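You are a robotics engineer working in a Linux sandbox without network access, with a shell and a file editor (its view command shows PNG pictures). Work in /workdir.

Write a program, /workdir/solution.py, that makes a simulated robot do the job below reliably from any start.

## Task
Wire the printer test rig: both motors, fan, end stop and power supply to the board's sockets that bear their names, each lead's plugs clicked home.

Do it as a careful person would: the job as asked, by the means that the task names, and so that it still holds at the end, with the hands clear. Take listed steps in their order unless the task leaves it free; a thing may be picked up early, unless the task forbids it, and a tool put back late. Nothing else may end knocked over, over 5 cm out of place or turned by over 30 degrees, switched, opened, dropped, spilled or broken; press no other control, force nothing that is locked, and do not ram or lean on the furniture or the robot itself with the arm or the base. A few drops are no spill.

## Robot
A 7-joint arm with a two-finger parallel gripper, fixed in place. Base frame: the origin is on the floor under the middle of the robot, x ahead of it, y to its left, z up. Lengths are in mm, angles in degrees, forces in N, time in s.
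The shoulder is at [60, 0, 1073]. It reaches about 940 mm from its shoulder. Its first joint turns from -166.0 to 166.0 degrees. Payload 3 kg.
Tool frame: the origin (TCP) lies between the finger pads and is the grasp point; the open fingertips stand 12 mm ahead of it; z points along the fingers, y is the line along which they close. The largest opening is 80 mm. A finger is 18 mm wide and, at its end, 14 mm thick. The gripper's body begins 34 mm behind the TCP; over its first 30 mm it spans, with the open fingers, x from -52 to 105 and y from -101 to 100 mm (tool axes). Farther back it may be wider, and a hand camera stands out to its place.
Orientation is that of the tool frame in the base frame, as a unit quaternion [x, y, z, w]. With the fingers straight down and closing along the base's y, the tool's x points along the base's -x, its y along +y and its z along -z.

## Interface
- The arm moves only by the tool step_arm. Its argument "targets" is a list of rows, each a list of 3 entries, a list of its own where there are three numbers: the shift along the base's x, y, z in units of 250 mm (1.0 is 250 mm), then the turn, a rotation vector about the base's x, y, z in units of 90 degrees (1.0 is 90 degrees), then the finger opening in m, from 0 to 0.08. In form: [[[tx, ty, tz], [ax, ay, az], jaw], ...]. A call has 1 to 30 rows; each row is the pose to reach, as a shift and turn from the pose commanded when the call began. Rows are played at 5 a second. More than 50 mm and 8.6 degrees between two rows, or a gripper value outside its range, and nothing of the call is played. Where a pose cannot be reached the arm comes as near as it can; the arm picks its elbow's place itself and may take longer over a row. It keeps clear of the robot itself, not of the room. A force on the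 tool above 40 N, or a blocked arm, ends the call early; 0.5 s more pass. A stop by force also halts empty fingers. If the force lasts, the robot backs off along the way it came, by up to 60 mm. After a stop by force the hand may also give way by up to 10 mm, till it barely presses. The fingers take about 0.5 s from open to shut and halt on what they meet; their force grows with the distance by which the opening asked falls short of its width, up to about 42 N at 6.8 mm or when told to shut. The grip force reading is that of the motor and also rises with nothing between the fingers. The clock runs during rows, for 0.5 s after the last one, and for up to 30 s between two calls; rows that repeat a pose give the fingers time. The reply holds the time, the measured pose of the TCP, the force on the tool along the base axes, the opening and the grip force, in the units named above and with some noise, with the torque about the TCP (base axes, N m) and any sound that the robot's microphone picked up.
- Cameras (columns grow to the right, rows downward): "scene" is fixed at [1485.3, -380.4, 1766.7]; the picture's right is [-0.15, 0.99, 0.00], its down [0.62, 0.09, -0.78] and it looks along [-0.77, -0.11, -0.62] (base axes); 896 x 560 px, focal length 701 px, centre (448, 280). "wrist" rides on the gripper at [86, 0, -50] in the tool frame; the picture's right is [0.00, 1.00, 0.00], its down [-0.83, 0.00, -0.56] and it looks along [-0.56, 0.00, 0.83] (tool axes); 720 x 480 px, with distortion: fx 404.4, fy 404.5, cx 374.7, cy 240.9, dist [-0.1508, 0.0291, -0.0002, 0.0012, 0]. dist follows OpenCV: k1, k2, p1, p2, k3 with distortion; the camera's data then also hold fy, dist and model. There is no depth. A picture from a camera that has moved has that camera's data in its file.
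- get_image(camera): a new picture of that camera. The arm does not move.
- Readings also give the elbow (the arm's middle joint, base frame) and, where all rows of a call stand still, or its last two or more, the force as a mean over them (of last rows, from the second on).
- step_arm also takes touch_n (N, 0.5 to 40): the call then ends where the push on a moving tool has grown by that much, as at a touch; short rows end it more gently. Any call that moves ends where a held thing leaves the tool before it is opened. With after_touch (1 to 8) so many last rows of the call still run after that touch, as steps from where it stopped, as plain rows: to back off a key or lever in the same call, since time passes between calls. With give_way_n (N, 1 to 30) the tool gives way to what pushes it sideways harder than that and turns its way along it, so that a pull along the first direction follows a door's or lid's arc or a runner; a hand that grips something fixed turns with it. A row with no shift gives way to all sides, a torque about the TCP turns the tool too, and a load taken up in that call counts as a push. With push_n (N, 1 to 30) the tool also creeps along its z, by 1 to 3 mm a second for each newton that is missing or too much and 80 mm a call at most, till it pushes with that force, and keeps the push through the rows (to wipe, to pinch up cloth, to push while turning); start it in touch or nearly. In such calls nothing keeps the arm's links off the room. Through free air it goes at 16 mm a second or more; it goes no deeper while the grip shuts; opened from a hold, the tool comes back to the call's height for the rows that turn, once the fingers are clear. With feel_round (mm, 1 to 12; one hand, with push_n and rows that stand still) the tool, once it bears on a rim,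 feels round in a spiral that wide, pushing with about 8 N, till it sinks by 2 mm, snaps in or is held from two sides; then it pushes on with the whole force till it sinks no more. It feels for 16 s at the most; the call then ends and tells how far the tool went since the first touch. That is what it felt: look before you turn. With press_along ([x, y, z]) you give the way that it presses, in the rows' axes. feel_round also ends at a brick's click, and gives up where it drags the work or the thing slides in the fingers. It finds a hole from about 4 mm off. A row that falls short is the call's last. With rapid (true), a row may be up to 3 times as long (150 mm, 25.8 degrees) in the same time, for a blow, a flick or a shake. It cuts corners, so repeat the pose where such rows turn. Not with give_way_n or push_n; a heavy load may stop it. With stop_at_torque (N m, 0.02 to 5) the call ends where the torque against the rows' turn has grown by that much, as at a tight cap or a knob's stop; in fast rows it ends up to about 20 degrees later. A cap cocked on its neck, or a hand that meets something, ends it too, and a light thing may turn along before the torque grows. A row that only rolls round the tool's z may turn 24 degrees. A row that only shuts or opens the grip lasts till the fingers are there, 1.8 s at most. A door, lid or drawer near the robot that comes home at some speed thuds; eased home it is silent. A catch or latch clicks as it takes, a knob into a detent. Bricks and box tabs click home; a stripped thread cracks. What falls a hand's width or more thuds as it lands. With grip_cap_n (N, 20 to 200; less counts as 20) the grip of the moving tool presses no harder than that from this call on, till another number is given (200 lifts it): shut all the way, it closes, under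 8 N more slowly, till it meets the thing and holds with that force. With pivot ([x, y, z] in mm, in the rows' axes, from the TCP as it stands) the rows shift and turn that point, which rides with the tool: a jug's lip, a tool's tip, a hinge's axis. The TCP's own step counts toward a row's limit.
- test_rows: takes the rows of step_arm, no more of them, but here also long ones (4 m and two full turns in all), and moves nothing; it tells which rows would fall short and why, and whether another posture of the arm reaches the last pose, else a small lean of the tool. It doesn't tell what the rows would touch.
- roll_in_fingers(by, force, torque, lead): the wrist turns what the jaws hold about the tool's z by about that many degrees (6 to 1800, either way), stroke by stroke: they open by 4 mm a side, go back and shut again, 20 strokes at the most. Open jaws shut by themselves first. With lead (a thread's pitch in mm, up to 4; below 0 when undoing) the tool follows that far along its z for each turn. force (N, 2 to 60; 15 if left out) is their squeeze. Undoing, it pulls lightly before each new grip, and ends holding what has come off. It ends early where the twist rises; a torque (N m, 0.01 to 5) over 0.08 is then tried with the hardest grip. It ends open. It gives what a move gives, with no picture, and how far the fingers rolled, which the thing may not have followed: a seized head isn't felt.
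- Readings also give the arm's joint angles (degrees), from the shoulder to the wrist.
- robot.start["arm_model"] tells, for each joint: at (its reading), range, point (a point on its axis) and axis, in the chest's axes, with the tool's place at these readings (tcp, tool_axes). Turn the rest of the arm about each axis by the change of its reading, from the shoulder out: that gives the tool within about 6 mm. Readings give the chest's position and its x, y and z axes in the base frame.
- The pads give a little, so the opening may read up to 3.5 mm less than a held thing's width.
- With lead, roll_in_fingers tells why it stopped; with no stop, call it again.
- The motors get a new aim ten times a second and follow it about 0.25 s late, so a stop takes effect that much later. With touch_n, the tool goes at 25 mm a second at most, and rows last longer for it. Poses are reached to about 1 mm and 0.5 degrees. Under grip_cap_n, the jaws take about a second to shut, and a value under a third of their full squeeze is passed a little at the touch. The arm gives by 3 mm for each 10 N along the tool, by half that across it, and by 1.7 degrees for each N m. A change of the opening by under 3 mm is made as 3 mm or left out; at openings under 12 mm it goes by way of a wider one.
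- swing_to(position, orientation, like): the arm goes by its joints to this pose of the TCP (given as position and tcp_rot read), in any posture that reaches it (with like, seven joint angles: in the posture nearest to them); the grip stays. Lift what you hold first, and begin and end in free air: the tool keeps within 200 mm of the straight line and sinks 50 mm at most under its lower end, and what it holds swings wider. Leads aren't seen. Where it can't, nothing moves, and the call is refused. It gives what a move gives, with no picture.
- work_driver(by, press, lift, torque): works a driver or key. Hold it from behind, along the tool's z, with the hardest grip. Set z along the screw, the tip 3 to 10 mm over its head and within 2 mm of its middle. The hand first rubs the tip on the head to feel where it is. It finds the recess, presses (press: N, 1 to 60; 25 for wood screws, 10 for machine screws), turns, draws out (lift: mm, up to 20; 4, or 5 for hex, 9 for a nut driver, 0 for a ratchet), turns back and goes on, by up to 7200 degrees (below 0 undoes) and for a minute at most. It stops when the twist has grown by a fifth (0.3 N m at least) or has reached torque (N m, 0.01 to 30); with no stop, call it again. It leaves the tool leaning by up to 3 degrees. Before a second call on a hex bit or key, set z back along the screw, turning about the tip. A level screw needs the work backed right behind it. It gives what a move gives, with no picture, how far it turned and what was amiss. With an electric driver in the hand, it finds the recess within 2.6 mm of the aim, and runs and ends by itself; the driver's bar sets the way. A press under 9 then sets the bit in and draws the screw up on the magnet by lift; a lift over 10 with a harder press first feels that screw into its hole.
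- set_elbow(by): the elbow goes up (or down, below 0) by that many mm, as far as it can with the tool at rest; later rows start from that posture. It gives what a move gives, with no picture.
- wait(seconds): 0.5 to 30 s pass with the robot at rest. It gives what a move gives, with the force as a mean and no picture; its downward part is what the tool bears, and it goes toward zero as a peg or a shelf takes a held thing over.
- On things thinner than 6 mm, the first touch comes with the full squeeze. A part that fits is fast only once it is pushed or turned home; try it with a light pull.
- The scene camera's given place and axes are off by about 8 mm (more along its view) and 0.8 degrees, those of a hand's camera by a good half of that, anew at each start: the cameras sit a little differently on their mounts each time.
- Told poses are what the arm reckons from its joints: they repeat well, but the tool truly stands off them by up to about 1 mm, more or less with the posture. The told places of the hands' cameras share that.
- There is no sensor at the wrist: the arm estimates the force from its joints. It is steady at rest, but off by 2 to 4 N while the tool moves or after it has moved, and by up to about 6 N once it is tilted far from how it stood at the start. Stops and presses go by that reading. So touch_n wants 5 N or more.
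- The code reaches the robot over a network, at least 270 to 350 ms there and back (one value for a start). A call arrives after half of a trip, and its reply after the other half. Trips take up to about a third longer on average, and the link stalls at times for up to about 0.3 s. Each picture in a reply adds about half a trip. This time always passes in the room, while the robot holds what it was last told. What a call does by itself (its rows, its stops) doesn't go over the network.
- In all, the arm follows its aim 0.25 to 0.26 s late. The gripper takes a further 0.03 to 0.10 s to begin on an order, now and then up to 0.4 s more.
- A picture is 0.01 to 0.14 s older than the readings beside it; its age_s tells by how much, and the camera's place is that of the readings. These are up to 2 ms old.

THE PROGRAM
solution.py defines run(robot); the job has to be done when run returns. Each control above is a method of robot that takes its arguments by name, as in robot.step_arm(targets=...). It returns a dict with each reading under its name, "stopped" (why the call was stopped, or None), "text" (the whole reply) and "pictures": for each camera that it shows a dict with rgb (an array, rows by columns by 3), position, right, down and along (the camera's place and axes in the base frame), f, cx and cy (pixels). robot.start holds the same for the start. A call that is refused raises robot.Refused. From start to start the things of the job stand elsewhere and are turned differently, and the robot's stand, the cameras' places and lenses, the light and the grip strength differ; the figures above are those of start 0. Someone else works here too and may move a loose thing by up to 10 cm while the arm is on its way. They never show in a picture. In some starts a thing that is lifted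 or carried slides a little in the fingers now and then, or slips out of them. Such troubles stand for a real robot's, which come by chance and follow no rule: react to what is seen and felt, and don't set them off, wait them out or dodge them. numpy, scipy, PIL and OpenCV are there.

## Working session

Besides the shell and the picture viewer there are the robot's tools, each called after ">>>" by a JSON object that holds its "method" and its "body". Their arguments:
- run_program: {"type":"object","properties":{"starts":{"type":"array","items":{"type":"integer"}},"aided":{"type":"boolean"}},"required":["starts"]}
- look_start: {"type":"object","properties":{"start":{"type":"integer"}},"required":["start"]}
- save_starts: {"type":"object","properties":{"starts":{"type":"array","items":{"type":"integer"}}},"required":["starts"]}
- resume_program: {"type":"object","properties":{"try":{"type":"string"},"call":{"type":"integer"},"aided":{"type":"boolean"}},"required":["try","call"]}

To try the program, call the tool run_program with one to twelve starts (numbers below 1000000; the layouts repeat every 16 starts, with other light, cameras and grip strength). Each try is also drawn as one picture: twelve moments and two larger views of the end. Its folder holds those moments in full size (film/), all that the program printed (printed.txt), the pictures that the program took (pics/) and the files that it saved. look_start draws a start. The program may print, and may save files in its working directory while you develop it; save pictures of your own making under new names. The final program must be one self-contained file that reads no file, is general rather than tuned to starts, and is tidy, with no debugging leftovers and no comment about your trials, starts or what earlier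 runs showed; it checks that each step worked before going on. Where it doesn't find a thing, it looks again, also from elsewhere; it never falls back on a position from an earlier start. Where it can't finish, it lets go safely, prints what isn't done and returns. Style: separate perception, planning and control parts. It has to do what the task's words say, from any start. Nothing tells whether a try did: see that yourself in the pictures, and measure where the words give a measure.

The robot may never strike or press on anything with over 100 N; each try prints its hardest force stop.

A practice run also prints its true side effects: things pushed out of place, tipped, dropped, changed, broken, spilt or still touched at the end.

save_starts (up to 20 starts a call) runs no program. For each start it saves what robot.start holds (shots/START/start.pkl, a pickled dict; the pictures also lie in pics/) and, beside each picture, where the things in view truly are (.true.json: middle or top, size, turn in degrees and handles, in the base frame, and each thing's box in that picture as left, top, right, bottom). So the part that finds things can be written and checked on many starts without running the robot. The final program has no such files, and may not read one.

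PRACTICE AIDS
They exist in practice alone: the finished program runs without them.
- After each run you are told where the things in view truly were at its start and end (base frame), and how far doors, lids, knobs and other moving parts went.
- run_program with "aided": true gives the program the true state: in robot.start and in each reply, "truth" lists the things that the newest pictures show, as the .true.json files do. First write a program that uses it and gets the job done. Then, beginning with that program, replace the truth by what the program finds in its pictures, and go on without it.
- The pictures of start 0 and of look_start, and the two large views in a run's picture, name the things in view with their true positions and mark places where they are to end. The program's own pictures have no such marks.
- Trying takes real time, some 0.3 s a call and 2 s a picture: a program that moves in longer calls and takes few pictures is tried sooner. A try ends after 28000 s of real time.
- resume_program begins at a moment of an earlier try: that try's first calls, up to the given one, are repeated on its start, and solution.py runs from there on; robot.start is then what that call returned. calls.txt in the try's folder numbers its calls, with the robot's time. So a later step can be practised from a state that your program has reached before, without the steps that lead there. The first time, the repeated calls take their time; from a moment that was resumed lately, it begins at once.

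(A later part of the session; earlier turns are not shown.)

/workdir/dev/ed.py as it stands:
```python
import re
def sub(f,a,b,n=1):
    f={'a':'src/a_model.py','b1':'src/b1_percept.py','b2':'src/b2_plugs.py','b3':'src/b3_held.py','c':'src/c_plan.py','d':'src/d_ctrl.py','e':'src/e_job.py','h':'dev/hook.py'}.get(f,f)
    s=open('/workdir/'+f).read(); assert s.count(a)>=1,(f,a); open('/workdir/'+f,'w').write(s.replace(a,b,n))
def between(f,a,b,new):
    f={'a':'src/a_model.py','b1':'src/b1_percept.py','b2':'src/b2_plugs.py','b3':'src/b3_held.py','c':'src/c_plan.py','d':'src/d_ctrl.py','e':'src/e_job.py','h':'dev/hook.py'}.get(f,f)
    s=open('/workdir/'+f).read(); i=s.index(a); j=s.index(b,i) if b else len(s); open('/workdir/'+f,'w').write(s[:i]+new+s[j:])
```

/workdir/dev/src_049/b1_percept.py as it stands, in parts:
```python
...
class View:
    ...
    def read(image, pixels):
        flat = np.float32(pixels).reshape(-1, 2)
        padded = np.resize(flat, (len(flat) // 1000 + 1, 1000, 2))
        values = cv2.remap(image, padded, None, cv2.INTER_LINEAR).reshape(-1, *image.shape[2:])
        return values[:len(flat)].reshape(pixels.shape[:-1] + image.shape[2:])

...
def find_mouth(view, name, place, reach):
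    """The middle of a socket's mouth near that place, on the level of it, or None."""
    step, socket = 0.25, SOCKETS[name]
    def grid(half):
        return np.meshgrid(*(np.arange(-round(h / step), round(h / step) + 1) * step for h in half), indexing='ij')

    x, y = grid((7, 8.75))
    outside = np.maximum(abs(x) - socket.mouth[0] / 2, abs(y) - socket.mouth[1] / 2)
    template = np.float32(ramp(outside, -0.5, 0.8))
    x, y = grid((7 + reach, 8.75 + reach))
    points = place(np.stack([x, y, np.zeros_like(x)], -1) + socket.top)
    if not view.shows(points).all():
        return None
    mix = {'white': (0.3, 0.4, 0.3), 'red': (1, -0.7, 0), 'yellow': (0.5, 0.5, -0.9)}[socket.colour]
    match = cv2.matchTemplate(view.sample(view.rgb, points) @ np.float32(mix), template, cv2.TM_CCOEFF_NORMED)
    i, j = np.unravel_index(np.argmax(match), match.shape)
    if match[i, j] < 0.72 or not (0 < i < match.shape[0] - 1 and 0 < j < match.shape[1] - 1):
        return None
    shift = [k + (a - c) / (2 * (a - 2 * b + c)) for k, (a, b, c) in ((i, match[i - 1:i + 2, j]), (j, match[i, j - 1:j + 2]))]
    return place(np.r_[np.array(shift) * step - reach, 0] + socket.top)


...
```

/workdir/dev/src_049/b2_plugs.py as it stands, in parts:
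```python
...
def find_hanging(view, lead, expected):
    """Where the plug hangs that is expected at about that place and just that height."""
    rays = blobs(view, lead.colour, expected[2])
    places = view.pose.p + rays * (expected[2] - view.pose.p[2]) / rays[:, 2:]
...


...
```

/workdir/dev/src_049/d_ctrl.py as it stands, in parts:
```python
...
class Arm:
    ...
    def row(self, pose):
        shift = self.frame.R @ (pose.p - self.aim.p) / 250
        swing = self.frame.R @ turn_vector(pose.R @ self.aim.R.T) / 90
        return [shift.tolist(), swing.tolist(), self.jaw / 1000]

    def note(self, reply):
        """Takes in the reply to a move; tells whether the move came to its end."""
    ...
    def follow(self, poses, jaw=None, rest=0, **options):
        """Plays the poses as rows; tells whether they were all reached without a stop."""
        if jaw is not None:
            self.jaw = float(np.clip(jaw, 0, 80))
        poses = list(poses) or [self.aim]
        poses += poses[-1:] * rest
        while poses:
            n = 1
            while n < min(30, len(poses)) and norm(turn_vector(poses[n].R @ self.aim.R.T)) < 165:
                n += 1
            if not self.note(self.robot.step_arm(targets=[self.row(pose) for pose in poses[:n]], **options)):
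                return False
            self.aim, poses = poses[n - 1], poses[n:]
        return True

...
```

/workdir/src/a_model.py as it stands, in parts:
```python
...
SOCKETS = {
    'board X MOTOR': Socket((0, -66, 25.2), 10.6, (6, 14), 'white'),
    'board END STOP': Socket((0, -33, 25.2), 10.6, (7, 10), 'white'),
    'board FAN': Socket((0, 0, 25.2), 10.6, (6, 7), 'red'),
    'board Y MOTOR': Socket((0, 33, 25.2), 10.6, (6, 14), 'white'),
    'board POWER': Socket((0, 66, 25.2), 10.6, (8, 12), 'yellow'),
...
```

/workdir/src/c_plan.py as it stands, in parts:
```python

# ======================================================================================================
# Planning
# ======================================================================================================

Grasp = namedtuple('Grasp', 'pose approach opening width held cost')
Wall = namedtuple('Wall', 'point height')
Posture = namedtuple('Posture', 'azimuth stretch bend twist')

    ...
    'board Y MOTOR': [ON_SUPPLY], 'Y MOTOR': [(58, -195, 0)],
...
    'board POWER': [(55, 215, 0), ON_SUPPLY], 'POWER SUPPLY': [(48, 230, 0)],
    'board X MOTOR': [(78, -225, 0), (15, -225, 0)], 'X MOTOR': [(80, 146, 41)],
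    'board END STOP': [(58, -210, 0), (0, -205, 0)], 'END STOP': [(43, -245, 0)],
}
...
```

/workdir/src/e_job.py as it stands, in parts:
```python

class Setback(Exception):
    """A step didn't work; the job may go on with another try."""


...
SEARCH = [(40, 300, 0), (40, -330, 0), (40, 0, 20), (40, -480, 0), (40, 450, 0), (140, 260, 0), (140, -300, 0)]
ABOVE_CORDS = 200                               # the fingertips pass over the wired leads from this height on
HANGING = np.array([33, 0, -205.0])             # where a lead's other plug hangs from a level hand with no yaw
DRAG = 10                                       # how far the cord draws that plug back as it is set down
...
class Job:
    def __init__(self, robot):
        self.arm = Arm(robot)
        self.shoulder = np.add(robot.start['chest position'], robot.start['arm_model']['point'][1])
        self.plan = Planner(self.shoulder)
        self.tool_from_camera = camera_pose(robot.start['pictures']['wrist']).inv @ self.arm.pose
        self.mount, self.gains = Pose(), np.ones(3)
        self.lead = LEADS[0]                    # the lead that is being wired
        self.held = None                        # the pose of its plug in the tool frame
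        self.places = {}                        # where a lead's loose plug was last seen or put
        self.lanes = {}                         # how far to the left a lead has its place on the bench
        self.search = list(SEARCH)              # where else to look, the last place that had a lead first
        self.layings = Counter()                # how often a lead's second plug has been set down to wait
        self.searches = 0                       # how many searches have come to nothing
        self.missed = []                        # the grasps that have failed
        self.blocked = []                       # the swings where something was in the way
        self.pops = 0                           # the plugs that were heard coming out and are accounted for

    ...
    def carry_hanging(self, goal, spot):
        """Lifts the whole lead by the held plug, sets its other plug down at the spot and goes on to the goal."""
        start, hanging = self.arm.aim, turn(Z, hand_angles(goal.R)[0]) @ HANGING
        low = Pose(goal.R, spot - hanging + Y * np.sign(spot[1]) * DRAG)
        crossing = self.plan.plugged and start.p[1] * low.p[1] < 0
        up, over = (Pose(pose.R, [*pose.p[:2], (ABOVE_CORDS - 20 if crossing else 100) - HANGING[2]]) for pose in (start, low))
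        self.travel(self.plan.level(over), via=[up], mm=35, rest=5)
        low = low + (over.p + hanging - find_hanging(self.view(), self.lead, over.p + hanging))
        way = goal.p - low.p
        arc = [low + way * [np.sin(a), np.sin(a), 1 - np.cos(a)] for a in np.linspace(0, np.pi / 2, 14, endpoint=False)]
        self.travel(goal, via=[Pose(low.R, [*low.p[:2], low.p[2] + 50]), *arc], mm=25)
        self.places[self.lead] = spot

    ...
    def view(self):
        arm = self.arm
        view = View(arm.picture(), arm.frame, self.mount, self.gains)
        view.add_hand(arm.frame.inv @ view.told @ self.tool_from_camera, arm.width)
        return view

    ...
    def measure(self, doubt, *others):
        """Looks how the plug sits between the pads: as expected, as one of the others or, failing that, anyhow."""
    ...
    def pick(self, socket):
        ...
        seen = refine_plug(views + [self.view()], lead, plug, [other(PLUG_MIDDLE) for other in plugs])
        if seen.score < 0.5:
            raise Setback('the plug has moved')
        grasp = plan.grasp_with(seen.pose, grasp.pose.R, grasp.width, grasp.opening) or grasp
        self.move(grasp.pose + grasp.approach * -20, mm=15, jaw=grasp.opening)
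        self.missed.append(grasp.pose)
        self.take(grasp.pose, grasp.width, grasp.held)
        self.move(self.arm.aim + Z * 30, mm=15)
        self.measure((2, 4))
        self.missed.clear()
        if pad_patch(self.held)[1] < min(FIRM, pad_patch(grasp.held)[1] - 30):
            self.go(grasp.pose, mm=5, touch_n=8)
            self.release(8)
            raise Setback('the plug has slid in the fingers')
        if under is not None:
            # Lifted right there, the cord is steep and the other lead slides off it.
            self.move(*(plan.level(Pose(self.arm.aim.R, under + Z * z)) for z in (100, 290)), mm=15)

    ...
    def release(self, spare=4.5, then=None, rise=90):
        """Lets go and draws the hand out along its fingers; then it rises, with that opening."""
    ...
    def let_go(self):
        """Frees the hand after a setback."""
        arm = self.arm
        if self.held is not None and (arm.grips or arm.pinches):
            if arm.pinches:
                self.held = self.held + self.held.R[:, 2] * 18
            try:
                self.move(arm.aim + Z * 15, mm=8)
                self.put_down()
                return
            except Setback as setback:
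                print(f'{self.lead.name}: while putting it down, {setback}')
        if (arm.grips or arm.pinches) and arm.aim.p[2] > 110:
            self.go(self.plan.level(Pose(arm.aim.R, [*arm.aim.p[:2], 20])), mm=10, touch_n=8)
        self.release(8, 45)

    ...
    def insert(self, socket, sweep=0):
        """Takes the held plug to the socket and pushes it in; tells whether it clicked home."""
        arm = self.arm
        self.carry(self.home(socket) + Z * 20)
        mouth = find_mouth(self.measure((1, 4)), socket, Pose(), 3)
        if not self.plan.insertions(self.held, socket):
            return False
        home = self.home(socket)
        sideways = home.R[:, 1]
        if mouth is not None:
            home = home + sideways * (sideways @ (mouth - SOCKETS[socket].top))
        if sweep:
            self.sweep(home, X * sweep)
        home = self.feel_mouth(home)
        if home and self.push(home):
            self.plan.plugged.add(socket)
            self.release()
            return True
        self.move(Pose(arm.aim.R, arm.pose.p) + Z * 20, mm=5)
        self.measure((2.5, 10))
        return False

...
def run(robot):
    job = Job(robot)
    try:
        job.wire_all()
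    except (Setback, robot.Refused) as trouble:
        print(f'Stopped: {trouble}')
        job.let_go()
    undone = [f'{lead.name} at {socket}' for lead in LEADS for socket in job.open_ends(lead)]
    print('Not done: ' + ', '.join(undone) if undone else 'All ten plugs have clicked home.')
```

```bash
cd /workdir/dev; rm -rf src_051; cp -r ../src src_051; python3 - <<'E'
from ed import *
sub('e',"HANGING = np.array([33, 0, -205.0])","HANGING = np.array([48, 0, -205.0])")
sub('e',"""        low = low + (over.p + hanging - find_hanging(self.view(), self.lead, over.p + hanging))
""","""        # A bow fore or aft comes out of the cord as it goes slack; one to the side stays.
        sideways, expected = goal.R[:, 1], over.p + hanging
        low = low + sideways * (sideways @ (expected - find_hanging(self.view(), self.lead, expected)))
""")
sub('c',"'board FAN': [(75, 145, 41)],","'board FAN': [(88, 146, 41)],")
sub('c',"'board END STOP': [(58, -210, 0), (0, -205, 0)]","'board END STOP': [(72, -212, 0), (15, -205, 0)]")
sub('e',"        self.measure((2, 4))\n        self.missed.clear()\n","        self.measure((2, 4))\n")
sub('e',"            self.plan.plugged.add(socket)\n            self.release()\n","            self.plan.plugged.add(socket)\n            self.missed.clear()\n            self.release()\n")
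sub('e',"# the grasps that have failed","# the grasps that have led to nothing")
sub('e',"ABOVE_CORDS = 200                               # the fingertips pass over the wired leads from this height on\n","ABOVE_CORDS = 210                               # the fingertips pass over the wired leads from this height on\n")
sub('e',"(ABOVE_CORDS - 20 if crossing else 100)","(ABOVE_CORDS - 30 if crossing else 100)")
sub('d',"""            if not self.note(self.robot.step_arm(targets=[self.row(pose) for pose in poses[:n]], **options)):
                return False
""","""            try:
                reply = self.robot.step_arm(targets=[self.row(pose) for pose in poses[:n]], **options)
            except self.robot.Refused as refusal:
                self.hitch = str(refusal)
                return False
            if not self.note(reply):
                return False
""")
E
grep -c REFUSED ../runs/04[0-9]_start*/printed.txt ../runs/05*/printed.txt | grep -v ':0' | head; grep -h REFUSED ../runs/04[3-9]_start*/printed.txt ../runs/05*/printed.txt | cut -c1-150 | sort | uniq -c | sort -rn | head -5; grep -l -E "Error" ../runs/04*/printed.txt ../runs/05*/printed.txt; grep -n "ABOVE_CORDS" ../src/e_job.py | cut -c1-150
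```

```text
12:ABOVE_CORDS = 210                               # the fingertips pass over the wired leads from this height on
90:        up, over = (Pose(pose.R, [*pose.p[:2], (ABOVE_CORDS - 30 if crossing else 100) - HANGING[2]]) for pose in (start, low))
105:        self.travel(plan.level(Pose(tipped.R, spot + Z * 40)), ABOVE_CORDS + 60, jaw=30)
115:            self.travel(high, ABOVE_CORDS)
132:        self.travel(poses[0], ABOVE_CORDS, jaw=80)
245:        self.travel(pose + pose.R[:, 2] * -40, ABOVE_CORDS, jaw=PINCH_OPENING)
256:        up, over = (plan.level(Pose(R, [*p[:2], ABOVE_CORDS + length])) for R, p in ((start.R, start.p), (DOWN, spot)))
297:        if arm.aim.p[2] < ABOVE_CORDS:
311:        self.travel(home + home.R[:, 2] * -35, ABOVE_CORDS, jaw=20)
386:        if self.tether is None and (norm((start.p - arm.aim.p)[:2]) > 220 or arm.aim.p[2] > ABOVE_CORDS):
589:        self.go(self.plan.level(Pose(self.arm.aim.R, [*self.arm.aim.p[:2], ABOVE_CORDS + 60])))
```

```bash
cd /workdir/dev; python3 - <<'E'
from ed import *
sub('e','''

class Setback(Exception):''','''

# ======================================================================================================
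# The job
# ======================================================================================================

class Setback(Exception):''')
sub('e','''            except Setback as setback:
                print(f'The check was cut short: {setback}')
''','''            except Exception as trouble:        # whatever it is, the hand lets go and a new round begins
                print(f'The round was cut short: {trouble}')
''')
sub('e',"except (Setback, robot.Refused) as trouble:","except Setback as trouble:")
sub('b1','''    step, socket = 0.25, SOCKETS[name]
    def grid(half):''','''    step, socket = 0.25, SOCKETS[name]

    def grid(half):''')
E
cd ..; cat src/*.py > /tmp/all.py; python3 - <<'E'
import ast,re,collections
s=open('/tmp/all.py').read(); t=ast.parse(s)
names=collections.Counter(re.findall(r'[A-Za-z_]\w*',s))
for n in ast.walk(t):
    if isinstance(n,(ast.FunctionDef,ast.ClassDef)) and names[n.name]<2 and not n.name.startswith('__'): print('unused def',n.name)
    if isinstance(n,ast.Assign):
        for x in ast.walk(n.targets[0]):
            if isinstance(x,ast.Name) and names[x.id]<2: print('unused name',x.id)
            if isinstance(x,ast.Attribute) and names[x.attr]<2: print('unused attr',x.attr)
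    if isinstance(n,ast.FunctionDef):
        src=ast.get_source_segment(s,n); c=collections.Counter(re.findall(r'[A-Za-z_]\w*',src))
        for a in n.args.args:
            if c[a.arg]<2 and a.arg!='self': print('unused arg',n.name,a.arg)
        for x in ast.walk(n):
            if isinstance(x,ast.Name) and isinstance(x.ctx,ast.Store) and c[x.id]<2 and x.id!='_': print('unused local',n.name,x.id)
L=s.split('\n'); print(len(L),collections.Counter(len(l)//5*5 for l in L if len(l)>120))
for i,l in enumerate(L):
    if len(l)>128: print(i+1,l)
E
```

```text
1905 Counter({120: 15, 125: 10, 130: 8, 140: 1})
524         usable = (first_hit(origin, rays, PARTS.values()) > norm(place - origin) - 6) & ~ends_on_lookalike(origin, rays, model.colour)
622         if sighting.score > 0.66 and all(norm(middle - other) > 12 for other in known) and box_distance(middle, PARTS['board']) > 3.5:
639     return min((place for place in places if norm(place - expected) < 65), key=lambda place: norm(place - expected), default=expected)
1001             return max(0.0, self.strain(Pose(hand_turn(0, angle), home.p))) + (not self.insertions(upright(angle - READY), socket))
1051         ends = [(SOCKETS[lead.board].top, SOCKETS[lead.device].top) for lead in LEADS if {lead.board, lead.device} <= self.plugged]
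1111         """The hand's pose that pinches one of those stretches of a cord, near one of its ends and clear of the leads' points."""
1125             cost = strays / 3 + far / 40 + max(0, 5 - depth) / 2 + 2 * max(0, self.strain(pose)) + abs(hand_angles(pose.R)[0]) / 180
1180             if strain > 1 or min(map(self.clearance, [(start @ held)(skin(PLUG_BODY, 5))] + [pose(hand) for pose in poses])) < 0.7:
1383         if tether is not None and (norm((goal.p - start.p)[:2]) > 50 or abs(winding(goal, tether) - winding(start, tether)) > 30):
1873                 if (state == 'empty' and not self.feels_plug(socket)) or (state == 'hidden' and popped and self.feels_plug(socket) is False):
```

```bash
cd /workdir; ls; ls dev | head -100; wc -l src/*; cat dev/mk.sh; ls runs | tail -12
```

```text
dev
pics
runs
shots
solution.py
src
start0
v
b3_old.py
ba.py
ba4.pkl
base.py
cal.pkl
cal.py
e1.py
e2.py
e3.py
e4.py
e5.py
e6.py
ed.py
geo.py
held.pkl
held2.pkl
heldres.pkl
heldset.py
hook.py
lib.py
m1.py
m2.py
m3.py
m4.py
m5.py
m6.py
mk.sh
pr.sh
sb.sh
sc.py
sh.py
sheet.py
shoulders.pkl
src_027
src_030
src_033
src_036
src_043
src_048
src_049
src_051
t1.py
t10.py
t11.py
t12.py
t13.py
t14.py
t15.py
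t16.py
t17.py
t2.py
t20.py
t21.py
t22.py
t23.py
t24.py
t25.py
t26.py
t27.py
t28.py
t29.py
t3.py
t30.py
t31.py
t32.py
t33.py
t34.py
t35.py
t36.py
t37.py
t38.py
t39.py
t4.py
t40.py
t41.py
t5.py
t50.py
t51.py
t52.py
t53.py
t54.py
t55.py
t6.py
t7.py
t8.py
t9.py
x1.py
x10.py
x11.py
x12.py
x13.py
x14.py
x2.py
x3.py
x4.py
x5.py
x6.py
x7.py
x8.py
x9.py
  200 src/a_model.py
  212 src/b1_percept.py
  294 src/b2_plugs.py
  123 src/b3_held.py
  382 src/c_plan.py
   89 src/d_ctrl.py
  604 src/e_job.py
 1904 total
#!/bin/bash
cd /workdir; if [ "$1" = final ]; then cat src/*.py > solution.py; else cat src/*.py dev/hook.py $1 > solution.py; fi; python3 -c "exec(open('solution.py').read())" && wc -l solution.py
050_start81
050_start84
050_start87
050_start90
051_start112
051_start82
051_start83
051_start85
051_start86
051_start88
051_start89
051_start91
```

```bash
cd /workdir; diff -r dev/src_051 src; awk 'length>128{print FILENAME": "FNR": "length}' src/*.py
```

```text
diff -r dev/src_051/b1_percept.py src/b1_percept.py
160a161
> 
diff -r dev/src_051/c_plan.py src/c_plan.py
26c26
<     'board FAN': [(75, 145, 41)], 'FAN': [(60, -225, 0)],
---
>     'board FAN': [(88, 146, 41)], 'FAN': [(60, -225, 0)],
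29c29
<     'board END STOP': [(58, -210, 0), (0, -205, 0)], 'END STOP': [(43, -245, 0)],
---
>     'board END STOP': [(72, -212, 0), (15, -205, 0)], 'END STOP': [(43, -245, 0)],
diff -r dev/src_051/d_ctrl.py src/d_ctrl.py
69c69,74
<             if not self.note(self.robot.step_arm(targets=[self.row(pose) for pose in poses[:n]], **options)):
---
>             try:
>                 reply = self.robot.step_arm(targets=[self.row(pose) for pose in poses[:n]], **options)
>             except self.robot.Refused as refusal:
>                 self.hitch = str(refusal)
>                 return False
>             if not self.note(reply):
diff -r dev/src_051/e_job.py src/e_job.py
2a3,6
> # ======================================================================================================
> # The job
> # ======================================================================================================
> 
12,13c16,17
< ABOVE_CORDS = 200                               # the fingertips pass over the wired leads from this height on
< HANGING = np.array([33, 0, -205.0])             # where a lead's other plug hangs from a level hand with no yaw
---
> ABOVE_CORDS = 210                               # the fingertips pass over the wired leads from this height on
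> HANGING = np.array([48, 0, -205.0])             # where a lead's other plug hangs from a level hand with no yaw
39c43
<         self.missed = []                        # the grasps that have failed
---
>         self.missed = []                        # the grasps that have led to nothing
90c94
<         up, over = (Pose(pose.R, [*pose.p[:2], (ABOVE_CORDS - 20 if crossing else 100) - HANGING[2]]) for pose in (start, low))
---
>         up, over = (Pose(pose.R, [*pose.p[:2], (ABOVE_CORDS - 30 if crossing else 100) - HANGING[2]]) for pose in (start, low))
92c96,98
<         low = low + (over.p + hanging - find_hanging(self.view(), self.lead, over.p + hanging))
---
>         # A bow fore or aft comes out of the cord as it goes slack; one to the side stays.
>         sideways, expected = goal.R[:, 1], over.p + hanging
>         low = low + sideways * (sideways @ (expected - find_hanging(self.view(), self.lead, expected)))
224d229
<         self.missed.clear()
428a434
>             self.missed.clear()
581,582c587,588
<             except Setback as setback:
<                 print(f'The check was cut short: {setback}')
---
>             except Exception as trouble:        # whatever it is, the hand lets go and a new round begins
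>                 print(f'The round was cut short: {trouble}')
594c600
<     except (Setback, robot.Refused) as trouble:
---
>     except Setback as trouble:
src/b2_plugs.py: 112: 134
src/b2_plugs.py: 210: 134
src/b2_plugs.py: 227: 134
src/c_plan.py: 172: 131
src/c_plan.py: 222: 131
src/c_plan.py: 282: 129
src/c_plan.py: 296: 132
src/c_plan.py: 351: 131
src/e_job.py: 83: 130
src/e_job.py: 573: 141
```

```bash
cd /workdir; cat src/a_model.py src/b1_percept.py
```

```text
"""Wire the printer test rig: five leads, each from a socket of the board to the part of that name.

The plugs lie flat and the sockets face up.  So each plug is picked from above, stood up between the
finger pads by drawing its nose along an upright face of the rig, measured in the hand and pushed home.

Lengths are in mm and angles in degrees.  Once the rig is found, everything is in the rig's frame: the
origin on the bench under the board's middle socket, x towards the motors, y along the row, z up.
"""
import itertools
import re
from collections import Counter, namedtuple

import cv2
import numpy as np
from scipy.optimize import least_squares
from scipy.spatial.transform import Rotation

# ======================================================================================================
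# Geometry
# ======================================================================================================

X, Y, Z = np.eye(3)
norm = np.linalg.norm


def turn(axis, degrees):
    return Rotation.from_rotvec(np.asarray(axis, float) * degrees, degrees=True).as_matrix()


def turn_vector(matrix):
    return Rotation.from_matrix(matrix).as_rotvec(degrees=True)


def heading(v):
    return np.degrees(np.arctan2(v[1], v[0]))


def wrap(angle, middle=0.0):
    return (angle - middle + 180) % 360 - 180 + middle


class Pose:
    """A rigid placement: turn R, then shift p."""

    def __init__(self, R=np.eye(3), p=(0, 0, 0)):
        self.R, self.p = np.asarray(R, float), np.asarray(p, float)

    @staticmethod
    def of(six):
        return Pose(turn(six[3:6], 1), six[:3])

    def __call__(self, points):
        return np.asarray(points, float) @ self.R.T + self.p

    def __matmul__(self, other):
        return Pose(self.R @ other.R, self(other.p))

    def __add__(self, shift):
        return Pose(self.R, self.p + shift)

    @property
    def inv(self):
        return Pose(self.R.T, -self.R.T @ self.p)


DOWN = np.diag([-1.0, 1.0, -1.0])


def hand_turn(yaw, lean=0.0, roll=0.0):
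    """Fingers down; a positive lean tips the hand over to its camera's side."""
    return turn(Z, yaw) @ turn(Y, -lean) @ turn(X, roll) @ DOWN


def hand_angles(R):
    yaw, pitch, roll = Rotation.from_matrix(R @ DOWN).as_euler('ZYX', degrees=True)
    return np.array([yaw, -pitch, roll])


def box(x0, x1, y0, y1, z0, z1):
    return np.array([[x0, y0, z0], [x1, y1, z1]], float)


def corners(block):
    return np.array(list(itertools.product(*block.T)))


def skin(block, step):
    """Points all over the surface of a box."""
    axes = [np.linspace(lo, hi, int(np.ceil((hi - lo) / step)) + 1) for lo, hi in block.T]
    grid = np.stack(np.meshgrid(*axes), -1).reshape(-1, 3)
    return grid[((grid == block[0]) | (grid == block[1])).any(1)]


def box_distance(points, block):
    """Signed distance of points from a box."""
    d = np.maximum(block[0] - points, points - block[1])
    return norm(np.maximum(d, 0), axis=-1) + np.minimum(d.max(-1), 0)


# ======================================================================================================
# What the things are like
# ======================================================================================================

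Socket = namedtuple('Socket', 'top height mouth colour')
Lead = namedtuple('Lead', 'name colour nose board device')

SOCKETS = {
    'board X MOTOR': Socket((0, -66, 25.2), 10.6, (6, 14), 'white'),
    'board END STOP': Socket((0, -33, 25.2), 10.6, (7, 10), 'white'),
    'board FAN': Socket((0, 0, 25.2), 10.6, (6, 7), 'red'),
    'board Y MOTOR': Socket((0, 33, 25.2), 10.6, (6, 14), 'white'),
    'board POWER': Socket((0, 66, 25.2), 10.6, (8, 12), 'yellow'),
    'END STOP': Socket((-0.8, -128, 24), 13, (7, 10), 'white'),
    'FAN': Socket((63.2, -104, 24), 15, (6, 7), 'red'),
    'Y MOTOR': Socket((83, -38, 60), 9, (6, 14), 'white'),
    'X MOTOR': Socket((83, 42, 60), 9, (6, 14), 'white'),
    'POWER SUPPLY': Socket((19.2, 133, 50), 9, (8, 12), 'yellow'),
}
# In the order of the task; the Y motor comes first, as the X motor's cord bows over its socket.
LEADS = [
    Lead('Y motor lead', 'green', (13, 5), 'board Y MOTOR', 'Y MOTOR'),
    Lead('X motor lead', 'blue', (13, 5), 'board X MOTOR', 'X MOTOR'),
    Lead('fan lead', 'red', (6, 5), 'board FAN', 'FAN'),
    Lead('end stop lead', 'white', (9, 6), 'board END STOP', 'END STOP'),
    Lead('power lead', 'yellow', (11, 7), 'board POWER', 'POWER SUPPLY'),
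]
CORD_LENGTH, CORD_THICKNESS = 240, 3.5

PARTS = {
    'plate': box(-37.5, 132.5, -170, 170, 0, 9),
    'board': box(-35, 40, -85, 85, 0, 14.6),
    'heat sinks': box(22, 36, -76, 76, 0, 22),
    'switch board': box(-10, 10, -161, -110, 0, 11),
    'switch': box(-7, 12, -161, -146, 0, 19),
    'fan': box(79, 120, -146, -105, 0, 19),
    'right motor': box(72, 117, -59, -17, 0, 51),
    'left motor': box(72, 117, 21, 63, 0, 51),
    'supply': box(-5, 123, 102, 164, 0, 41),
}
PARTS.update({name: box(s.top[0] - 8, s.top[0] + 8, s.top[1] - 9.5, s.top[1] + 9.5, 0, s.top[2])
              for name, s in SOCKETS.items()})
LABELS = [box(-27, -14, -157, -101, 0, 9.2), box(-27, -14, 102, 164, 0, 9.2), box(55, 69, -150, -117, 0, 9.2),
          box(54, 68, -67, -9, 0, 9.2), box(54, 68, 13, 71, 0, 9.2)]
BENCH = box(-2000, 2000, -2000, 2000, -100, 0)
BEHIND_RIG = [box(175, 500, -200, 420, 0, 40), box(175, 500, -25, 75, 0, 100)]
WORK_AREA = [box(-200, 190, -750, 550, -8, 130), box(-200, 270, -750, -200, -8, 130)]

# A plug's frame: the origin in the body's front face, x across its width, z along the nose.
PLUG_BODY = box(-8, 8, -5.5, 5.5, -20, 0)
PLUG_RELIEF = box(-3, 3, -3, 3, -26, -20)
PLUG_MIDDLE = np.array([0, 0, -10.0])
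NOSE_LENGTH = 7


def nose_box(lead):
    w, t = lead.nose
    return box(-w / 2, w / 2, -t / 2, t / 2, 0, NOSE_LENGTH)


def seated(socket, flip=1):
    """The pose of a plug that is home in that socket."""
    return Pose(np.array([[0, flip, 0], [flip, 0, 0], [0, 0, -1]]), SOCKETS[socket].top)


# The arm: the lengths between its joints, the angle that the forearm's offset makes, the last joint's middle.
UPPER_ARM, FOREARM, WRIST_OFFSET, HAND_LENGTH = 326.6, 392.8, 88, 207
FOREARM_OFFSET, TWIST_MIDDLE = 12.1, -45

# The hand, in the tool frame.
PAD = box(-9, 9, 0, 14, -11, 12)
HAND_BLOCKS = [box(-19, 19, -101, 101, -100, -35), box(-52, -19, -18, 18, -88, -50),
               box(-45, 48, -45, 45, -200, -110)]
CAMERA_OUTLINE = np.array([[103, -56], [115, -76], [94, -90], [30, -103], [77, -71], [103, -56]], float)
CAMERA_AT, CAMERA_ALONG = np.array([86, 0, -50.0]), np.array([-0.56, 0, 0.83])


def stand_angle(held):
    """By how much the nose of a plug with that pose in the tool frame points off the fingers, camera-wards."""
    return np.degrees(np.arctan2(held.R[0, 2], held.R[2, 2]))


def held_across(held):
    """Whether the pads hold a plug with that pose in the tool frame across its width (0) or its thickness (1)."""
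    return int(np.argmax(abs(held.R[1, :2])))


def pad_patch(held):
    """Middle and area of the patch where the pads cover a plug with that pose in the tool frame."""
    x, z = np.meshgrid(np.arange(-8.5, 9), np.arange(-10.5, 12))
    patch = np.c_[x.ravel(), np.zeros(x.size), z.ravel()]
    patch = patch[box_distance(held.inv(patch + [0, held(PLUG_MIDDLE)[1], 0]), PLUG_BODY) <= 0]
    return (patch.mean(0) if len(patch) else np.zeros(3)), len(patch)


def finger_blocks(opening):
    blocks = []
    for block in (PAD, box(-9, 9, 0, 20, -18, -11), box(-10, 10, 0, 26, -35, -18)):
        near = block + [0, opening / 2, 0]
        blocks += [near, np.sort(near * [1, -1, 1], axis=0)]
    return blocks


# ======================================================================================================
# Perception
# ======================================================================================================

BENCH_HEIGHT = 880                              # only where the search for the rig begins


def ramp(value, lo, hi):
    return np.clip((value - lo) / (hi - lo), 0, 1)


def camera_pose(picture):
    u, _, vt = np.linalg.svd(np.array([picture['right'], picture['down'], picture['along']]).T)
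    return Pose(u @ vt, picture['position'])


class View:
    """A picture with its camera, placed in the working frame."""

    def __init__(self, picture, frame=Pose(), mount=Pose(), gains=(1, 1, 1)):
        self.told = camera_pose(picture)
        self.pose = frame.inv @ self.told @ mount
        self.focal = np.array([picture['f'], picture.get('fy', picture['f'])])
        self.centre = np.array([picture['cx'], picture['cy']])
        self.dist = np.asarray(picture.get('dist', np.zeros(5)), float)
        self.rgb = np.asarray(picture['rgb'], np.float32) * np.float32(gains)
        self.size = np.array(self.rgb.shape[1::-1])
        self.maps = {}
        self.free = np.ones(self.rgb.shape[:2], np.float32)
        self.tool = None

    def add_hand(self, tool, opening):
        """Notes where the hand was, and that its fingers hide a part of the picture."""
        self.tool = tool
        links = [box(-12, 12, opening / 2, opening / 2 + 45, -45, -16) * [1, side, 1] for side in (1, -1)]
        for block in finger_blocks(opening) + links:
            outline = cv2.convexHull(np.int32(self.project(tool(skin(np.sort(block, axis=0), 8)))))
            cv2.fillConvexPoly(self.free, outline, 0)
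        self.free = cv2.erode(self.free, np.ones((9, 9), np.uint8))

    def pixels_of(self, local):
        """Where points of the camera's own frame show."""
        x, y = (local[..., k] / np.maximum(local[..., 2], 1.0) for k in (0, 1))
        k1, k2, p1, p2, k3 = self.dist
        r = np.minimum(x * x + y * y, 2.5)
        gain = 1 + r * (k1 + r * (k2 + r * k3))
        bent = [x * gain + 2 * p1 * x * y + p2 * (r + 2 * x * x), y * gain + p1 * (r + 2 * y * y) + 2 * p2 * x * y]
        return np.stack(bent, -1) * self.focal + self.centre

    def project(self, points):
        return self.pixels_of(self.pose.inv(points))

    def rays(self, pixels):
        matrix = np.array([[self.focal[0], 0, self.centre[0]], [0, self.focal[1], self.centre[1]], [0, 0, 1]])
        flat = cv2.undistortPointsIter(np.asarray(pixels, float).reshape(-1, 1, 2), matrix, self.dist, None, None,
                                       (cv2.TERM_CRITERIA_COUNT, 12, 0))[:, 0]
        rays = np.c_[flat, np.ones(len(flat))] @ self.pose.R.T
        return rays / norm(rays, axis=1, keepdims=True)

    def scale(self, point):
        """Pixels to the millimetre at that point."""
        return self.focal[0] / max(1.0, self.pose.inv(point)[2])

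    def shows(self, points, border=5):
        pixels = self.project(points)
        return ((pixels > border) & (pixels < self.size - border)).all(-1)

    @staticmethod
    def read(image, pixels):
        flat = np.float32(pixels).reshape(-1, 2)
        padded = np.resize(flat, (len(flat) // 1000 + 1, 1000, 2))
        values = cv2.remap(image, padded, None, cv2.INTER_LINEAR).reshape(-1, *image.shape[2:])
        return values[:len(flat)].reshape(pixels.shape[:-1] + image.shape[2:])

    def sample(self, image, points):
        return self.read(image, self.project(points))

    def colour(self, name):
        """How much each pixel looks like that colour, from 0 to 1."""
        if name not in self.maps:
            soft = cv2.GaussianBlur(self.rgb, (0, 0), 0.7)
            hue, _, value = cv2.split(cv2.cvtColor(soft, cv2.COLOR_RGB2HSV))
            vivid = (value - soft.min(2)) / (value + 6)
            light = value / np.median(value)

            def near(middle, half):
                return ramp(abs(wrap(hue - middle)), half + 6, half - 6)

            self.maps = {
                'red': near(358, 17) * ramp(vivid, 0.36, 0.58),
                'yellow': near(46, 14) * ramp(vivid, 0.54, 0.72),
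                'green': near(130, 45) * ramp(vivid, 0.2, 0.4),
                'blue': near(220, 28) * ramp(vivid, 0.3, 0.52),
                'white': ramp(vivid, 0.25, 0.15) * ramp(light, 0.55, 0.8),
                'black': ramp(light, 0.5, 0.25) * ramp(vivid, 0.7, 0.45),
                'board': near(150, 50) * ramp(vivid, 0.1, 0.25) * ramp(light, 1.3, 0.9),
            }
            # Where a blue or green edge blurs into the wood, it looks white.
            self.maps['white'] *= 1 - cv2.dilate(np.maximum(self.maps['blue'], self.maps['green']), np.ones((5, 5)))
        return self.maps[name]


# ---- the rig

def top_points(block, step, inset=0.0):
    x, y = (np.linspace(lo + inset, hi - inset, max(2, int((hi - lo) / step))) for lo, hi in block.T[:2])
    return np.stack(np.meshgrid(x, y, block[1, 2]), -1).reshape(-1, 3)


def rig_marks():
    """Points of the rig, in groups: the colour that they have and the group's weight."""
    def tops(colour):
        return np.concatenate([top_points(PARTS[n], 9, 1.5) for n, s in SOCKETS.items() if s.colour == colour])

    board = PARTS['board']
    around = top_points(board + [[-16, -16, 0], [16, 16, 0]], 12)
    return [('board', top_points(board, 14, 6), 1.5), ('board', around[box_distance(around, board) > 10], -1.0),
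            ('red', tops('red'), 1.0), ('yellow', tops('yellow'), 1.0), ('white', tops('white'), 1.0),
            ('white', top_points(PARTS['supply'], 20, 5), 0.7), ('black', top_points(PARTS['fan'], 12, 5), 0.5)]


RIG_MARKS = rig_marks()


def rig_pose(x, y, z, yaw):
    return Pose(turn(Z, yaw), (x, y, z))


def rig_search(view, around, reach, steps, blur):
    """The best (x, y, z, yaw) of the rig on a grid, and its score."""
    axes = [middle + np.arange(-half, half + 1e-6, step) for middle, half, step in zip(around, reach, steps)]
    places = np.stack(np.meshgrid(*axes[:3]), -1).reshape(-1, 1, 3)
    sigma = blur * view.scale(around[:3])
    maps = {name: cv2.GaussianBlur(view.colour(name), (0, 0), sigma) for name, _, _ in RIG_MARKS}
    scores = np.array([sum(weight * view.sample(maps[name], places + points @ turn(Z, yaw).T).mean(1)
                           for name, points, weight in RIG_MARKS) for yaw in axes[3]])
    i, j = np.unravel_index(np.argmax(scores), scores.shape)
    return np.r_[places[j, 0], axes[3][i]], scores[i, j]


def spot_rig(view):
    """The rig's rough (x, y, z, yaw) in the base frame from one picture, or None."""
    x, y = np.meshgrid(np.arange(-300, 1100, 5.0), np.arange(-1000, 1000, 5.0))
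    plan = view.sample(view.colour('board'), np.stack([x, y, np.full_like(x, BENCH_HEIGHT + 15)], -1))
    plan = cv2.GaussianBlur(plan, (0, 0), 6) - cv2.GaussianBlur(plan, (0, 0), 16)
    found = []
    for _ in range(4):
        k = np.unravel_index(np.argmax(plan), plan.shape)
        guess, _ = rig_search(view, [x[k], y[k], BENCH_HEIGHT, 0], (32, 32, 0, 180), (8, 8, 1, 8), 5)
        found.append(rig_search(view, guess, (9, 9, 20, 6), (3, 3, 10, 2), 2))
        plan[np.hypot(x - x[k], y - y[k]) < 90] = -1
    guess, score = max(found, key=lambda f: f[1])
    return guess if score > 2.7 else None


def find_mouth(view, name, place, reach):
    """The middle of a socket's mouth near that place, on the level of it, or None."""
    step, socket = 0.25, SOCKETS[name]

    def grid(half):
        return np.meshgrid(*(np.arange(-round(h / step), round(h / step) + 1) * step for h in half), indexing='ij')

    x, y = grid((7, 8.75))
    outside = np.maximum(abs(x) - socket.mouth[0] / 2, abs(y) - socket.mouth[1] / 2)
    template = np.float32(ramp(outside, -0.5, 0.8))
    x, y = grid((7 + reach, 8.75 + reach))
    points = place(np.stack([x, y, np.zeros_like(x)], -1) + socket.top)
    if not view.shows(points).all():
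        return None
    mix = {'white': (0.3, 0.4, 0.3), 'red': (1, -0.7, 0), 'yellow': (0.5, 0.5, -0.9)}[socket.colour]
    match = cv2.matchTemplate(view.sample(view.rgb, points) @ np.float32(mix), template, cv2.TM_CCOEFF_NORMED)
    i, j = np.unravel_index(np.argmax(match), match.shape)
    if match[i, j] < 0.72 or not (0 < i < match.shape[0] - 1 and 0 < j < match.shape[1] - 1):
        return None
    shift = [k + (a - c) / (2 * (a - 2 * b + c)) for k, (a, b, c) in ((i, match[i - 1:i + 2, j]), (j, match[i, j - 1:j + 2]))]
    return place(np.r_[np.array(shift) * step - reach, 0] + socket.top)


def survey_rig(pictures, guess):
    """The rig's frame, the hand camera's error on its mount and its colour gains; None if they don't fit."""
    views = [View(picture) for picture in pictures]
    places = [rig_pose(*rig_search(view, guess, (24, 24, 12, 3), (3, 3, 12, 1.5), 2)[0]) for view in views]
    state = np.r_[guess, np.zeros(6)]
    for reach in (7, 3):
        seen = []
        for view, place in zip(views, places):
            for name, socket in SOCKETS.items():
                mouth = find_mouth(view, name, place, reach)
                if mouth is not None:
                    seen.append((view, socket, view.project(mouth)))
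        if len(seen) < 4 * len(views):
            return None

        def misses(s):
            rig, mount = rig_pose(*s[:4]), Pose.of(s[4:])
            return np.concatenate([view.pixels_of((view.told @ mount).inv(rig(socket.top))) - pixel
                                   for view, socket, pixel in seen] + [s[4:7] / 30, s[7:] / 3])

        fit = least_squares(misses, state, loss='soft_l1', f_scale=0.4)
        state = fit.x
        places = [rig_pose(*state[:4])] * len(views)
        for view in views:
            view.pose = view.told @ Pose.of(state[4:])
    if np.median(abs(fit.fun)) > 0.6:
        return None
    rims = [view.sample(view.rgb, places[0](socket.top + np.array([[-5.8, 0, 0], [5.8, 0, 0]])))
            for view, socket, _ in seen if socket.colour == 'white']
    rims = np.concatenate(rims)
    tint = np.median(rims / rims.mean(1, keepdims=True), 0)
    return places[0], Pose.of(state[4:]), 1 / tint
```

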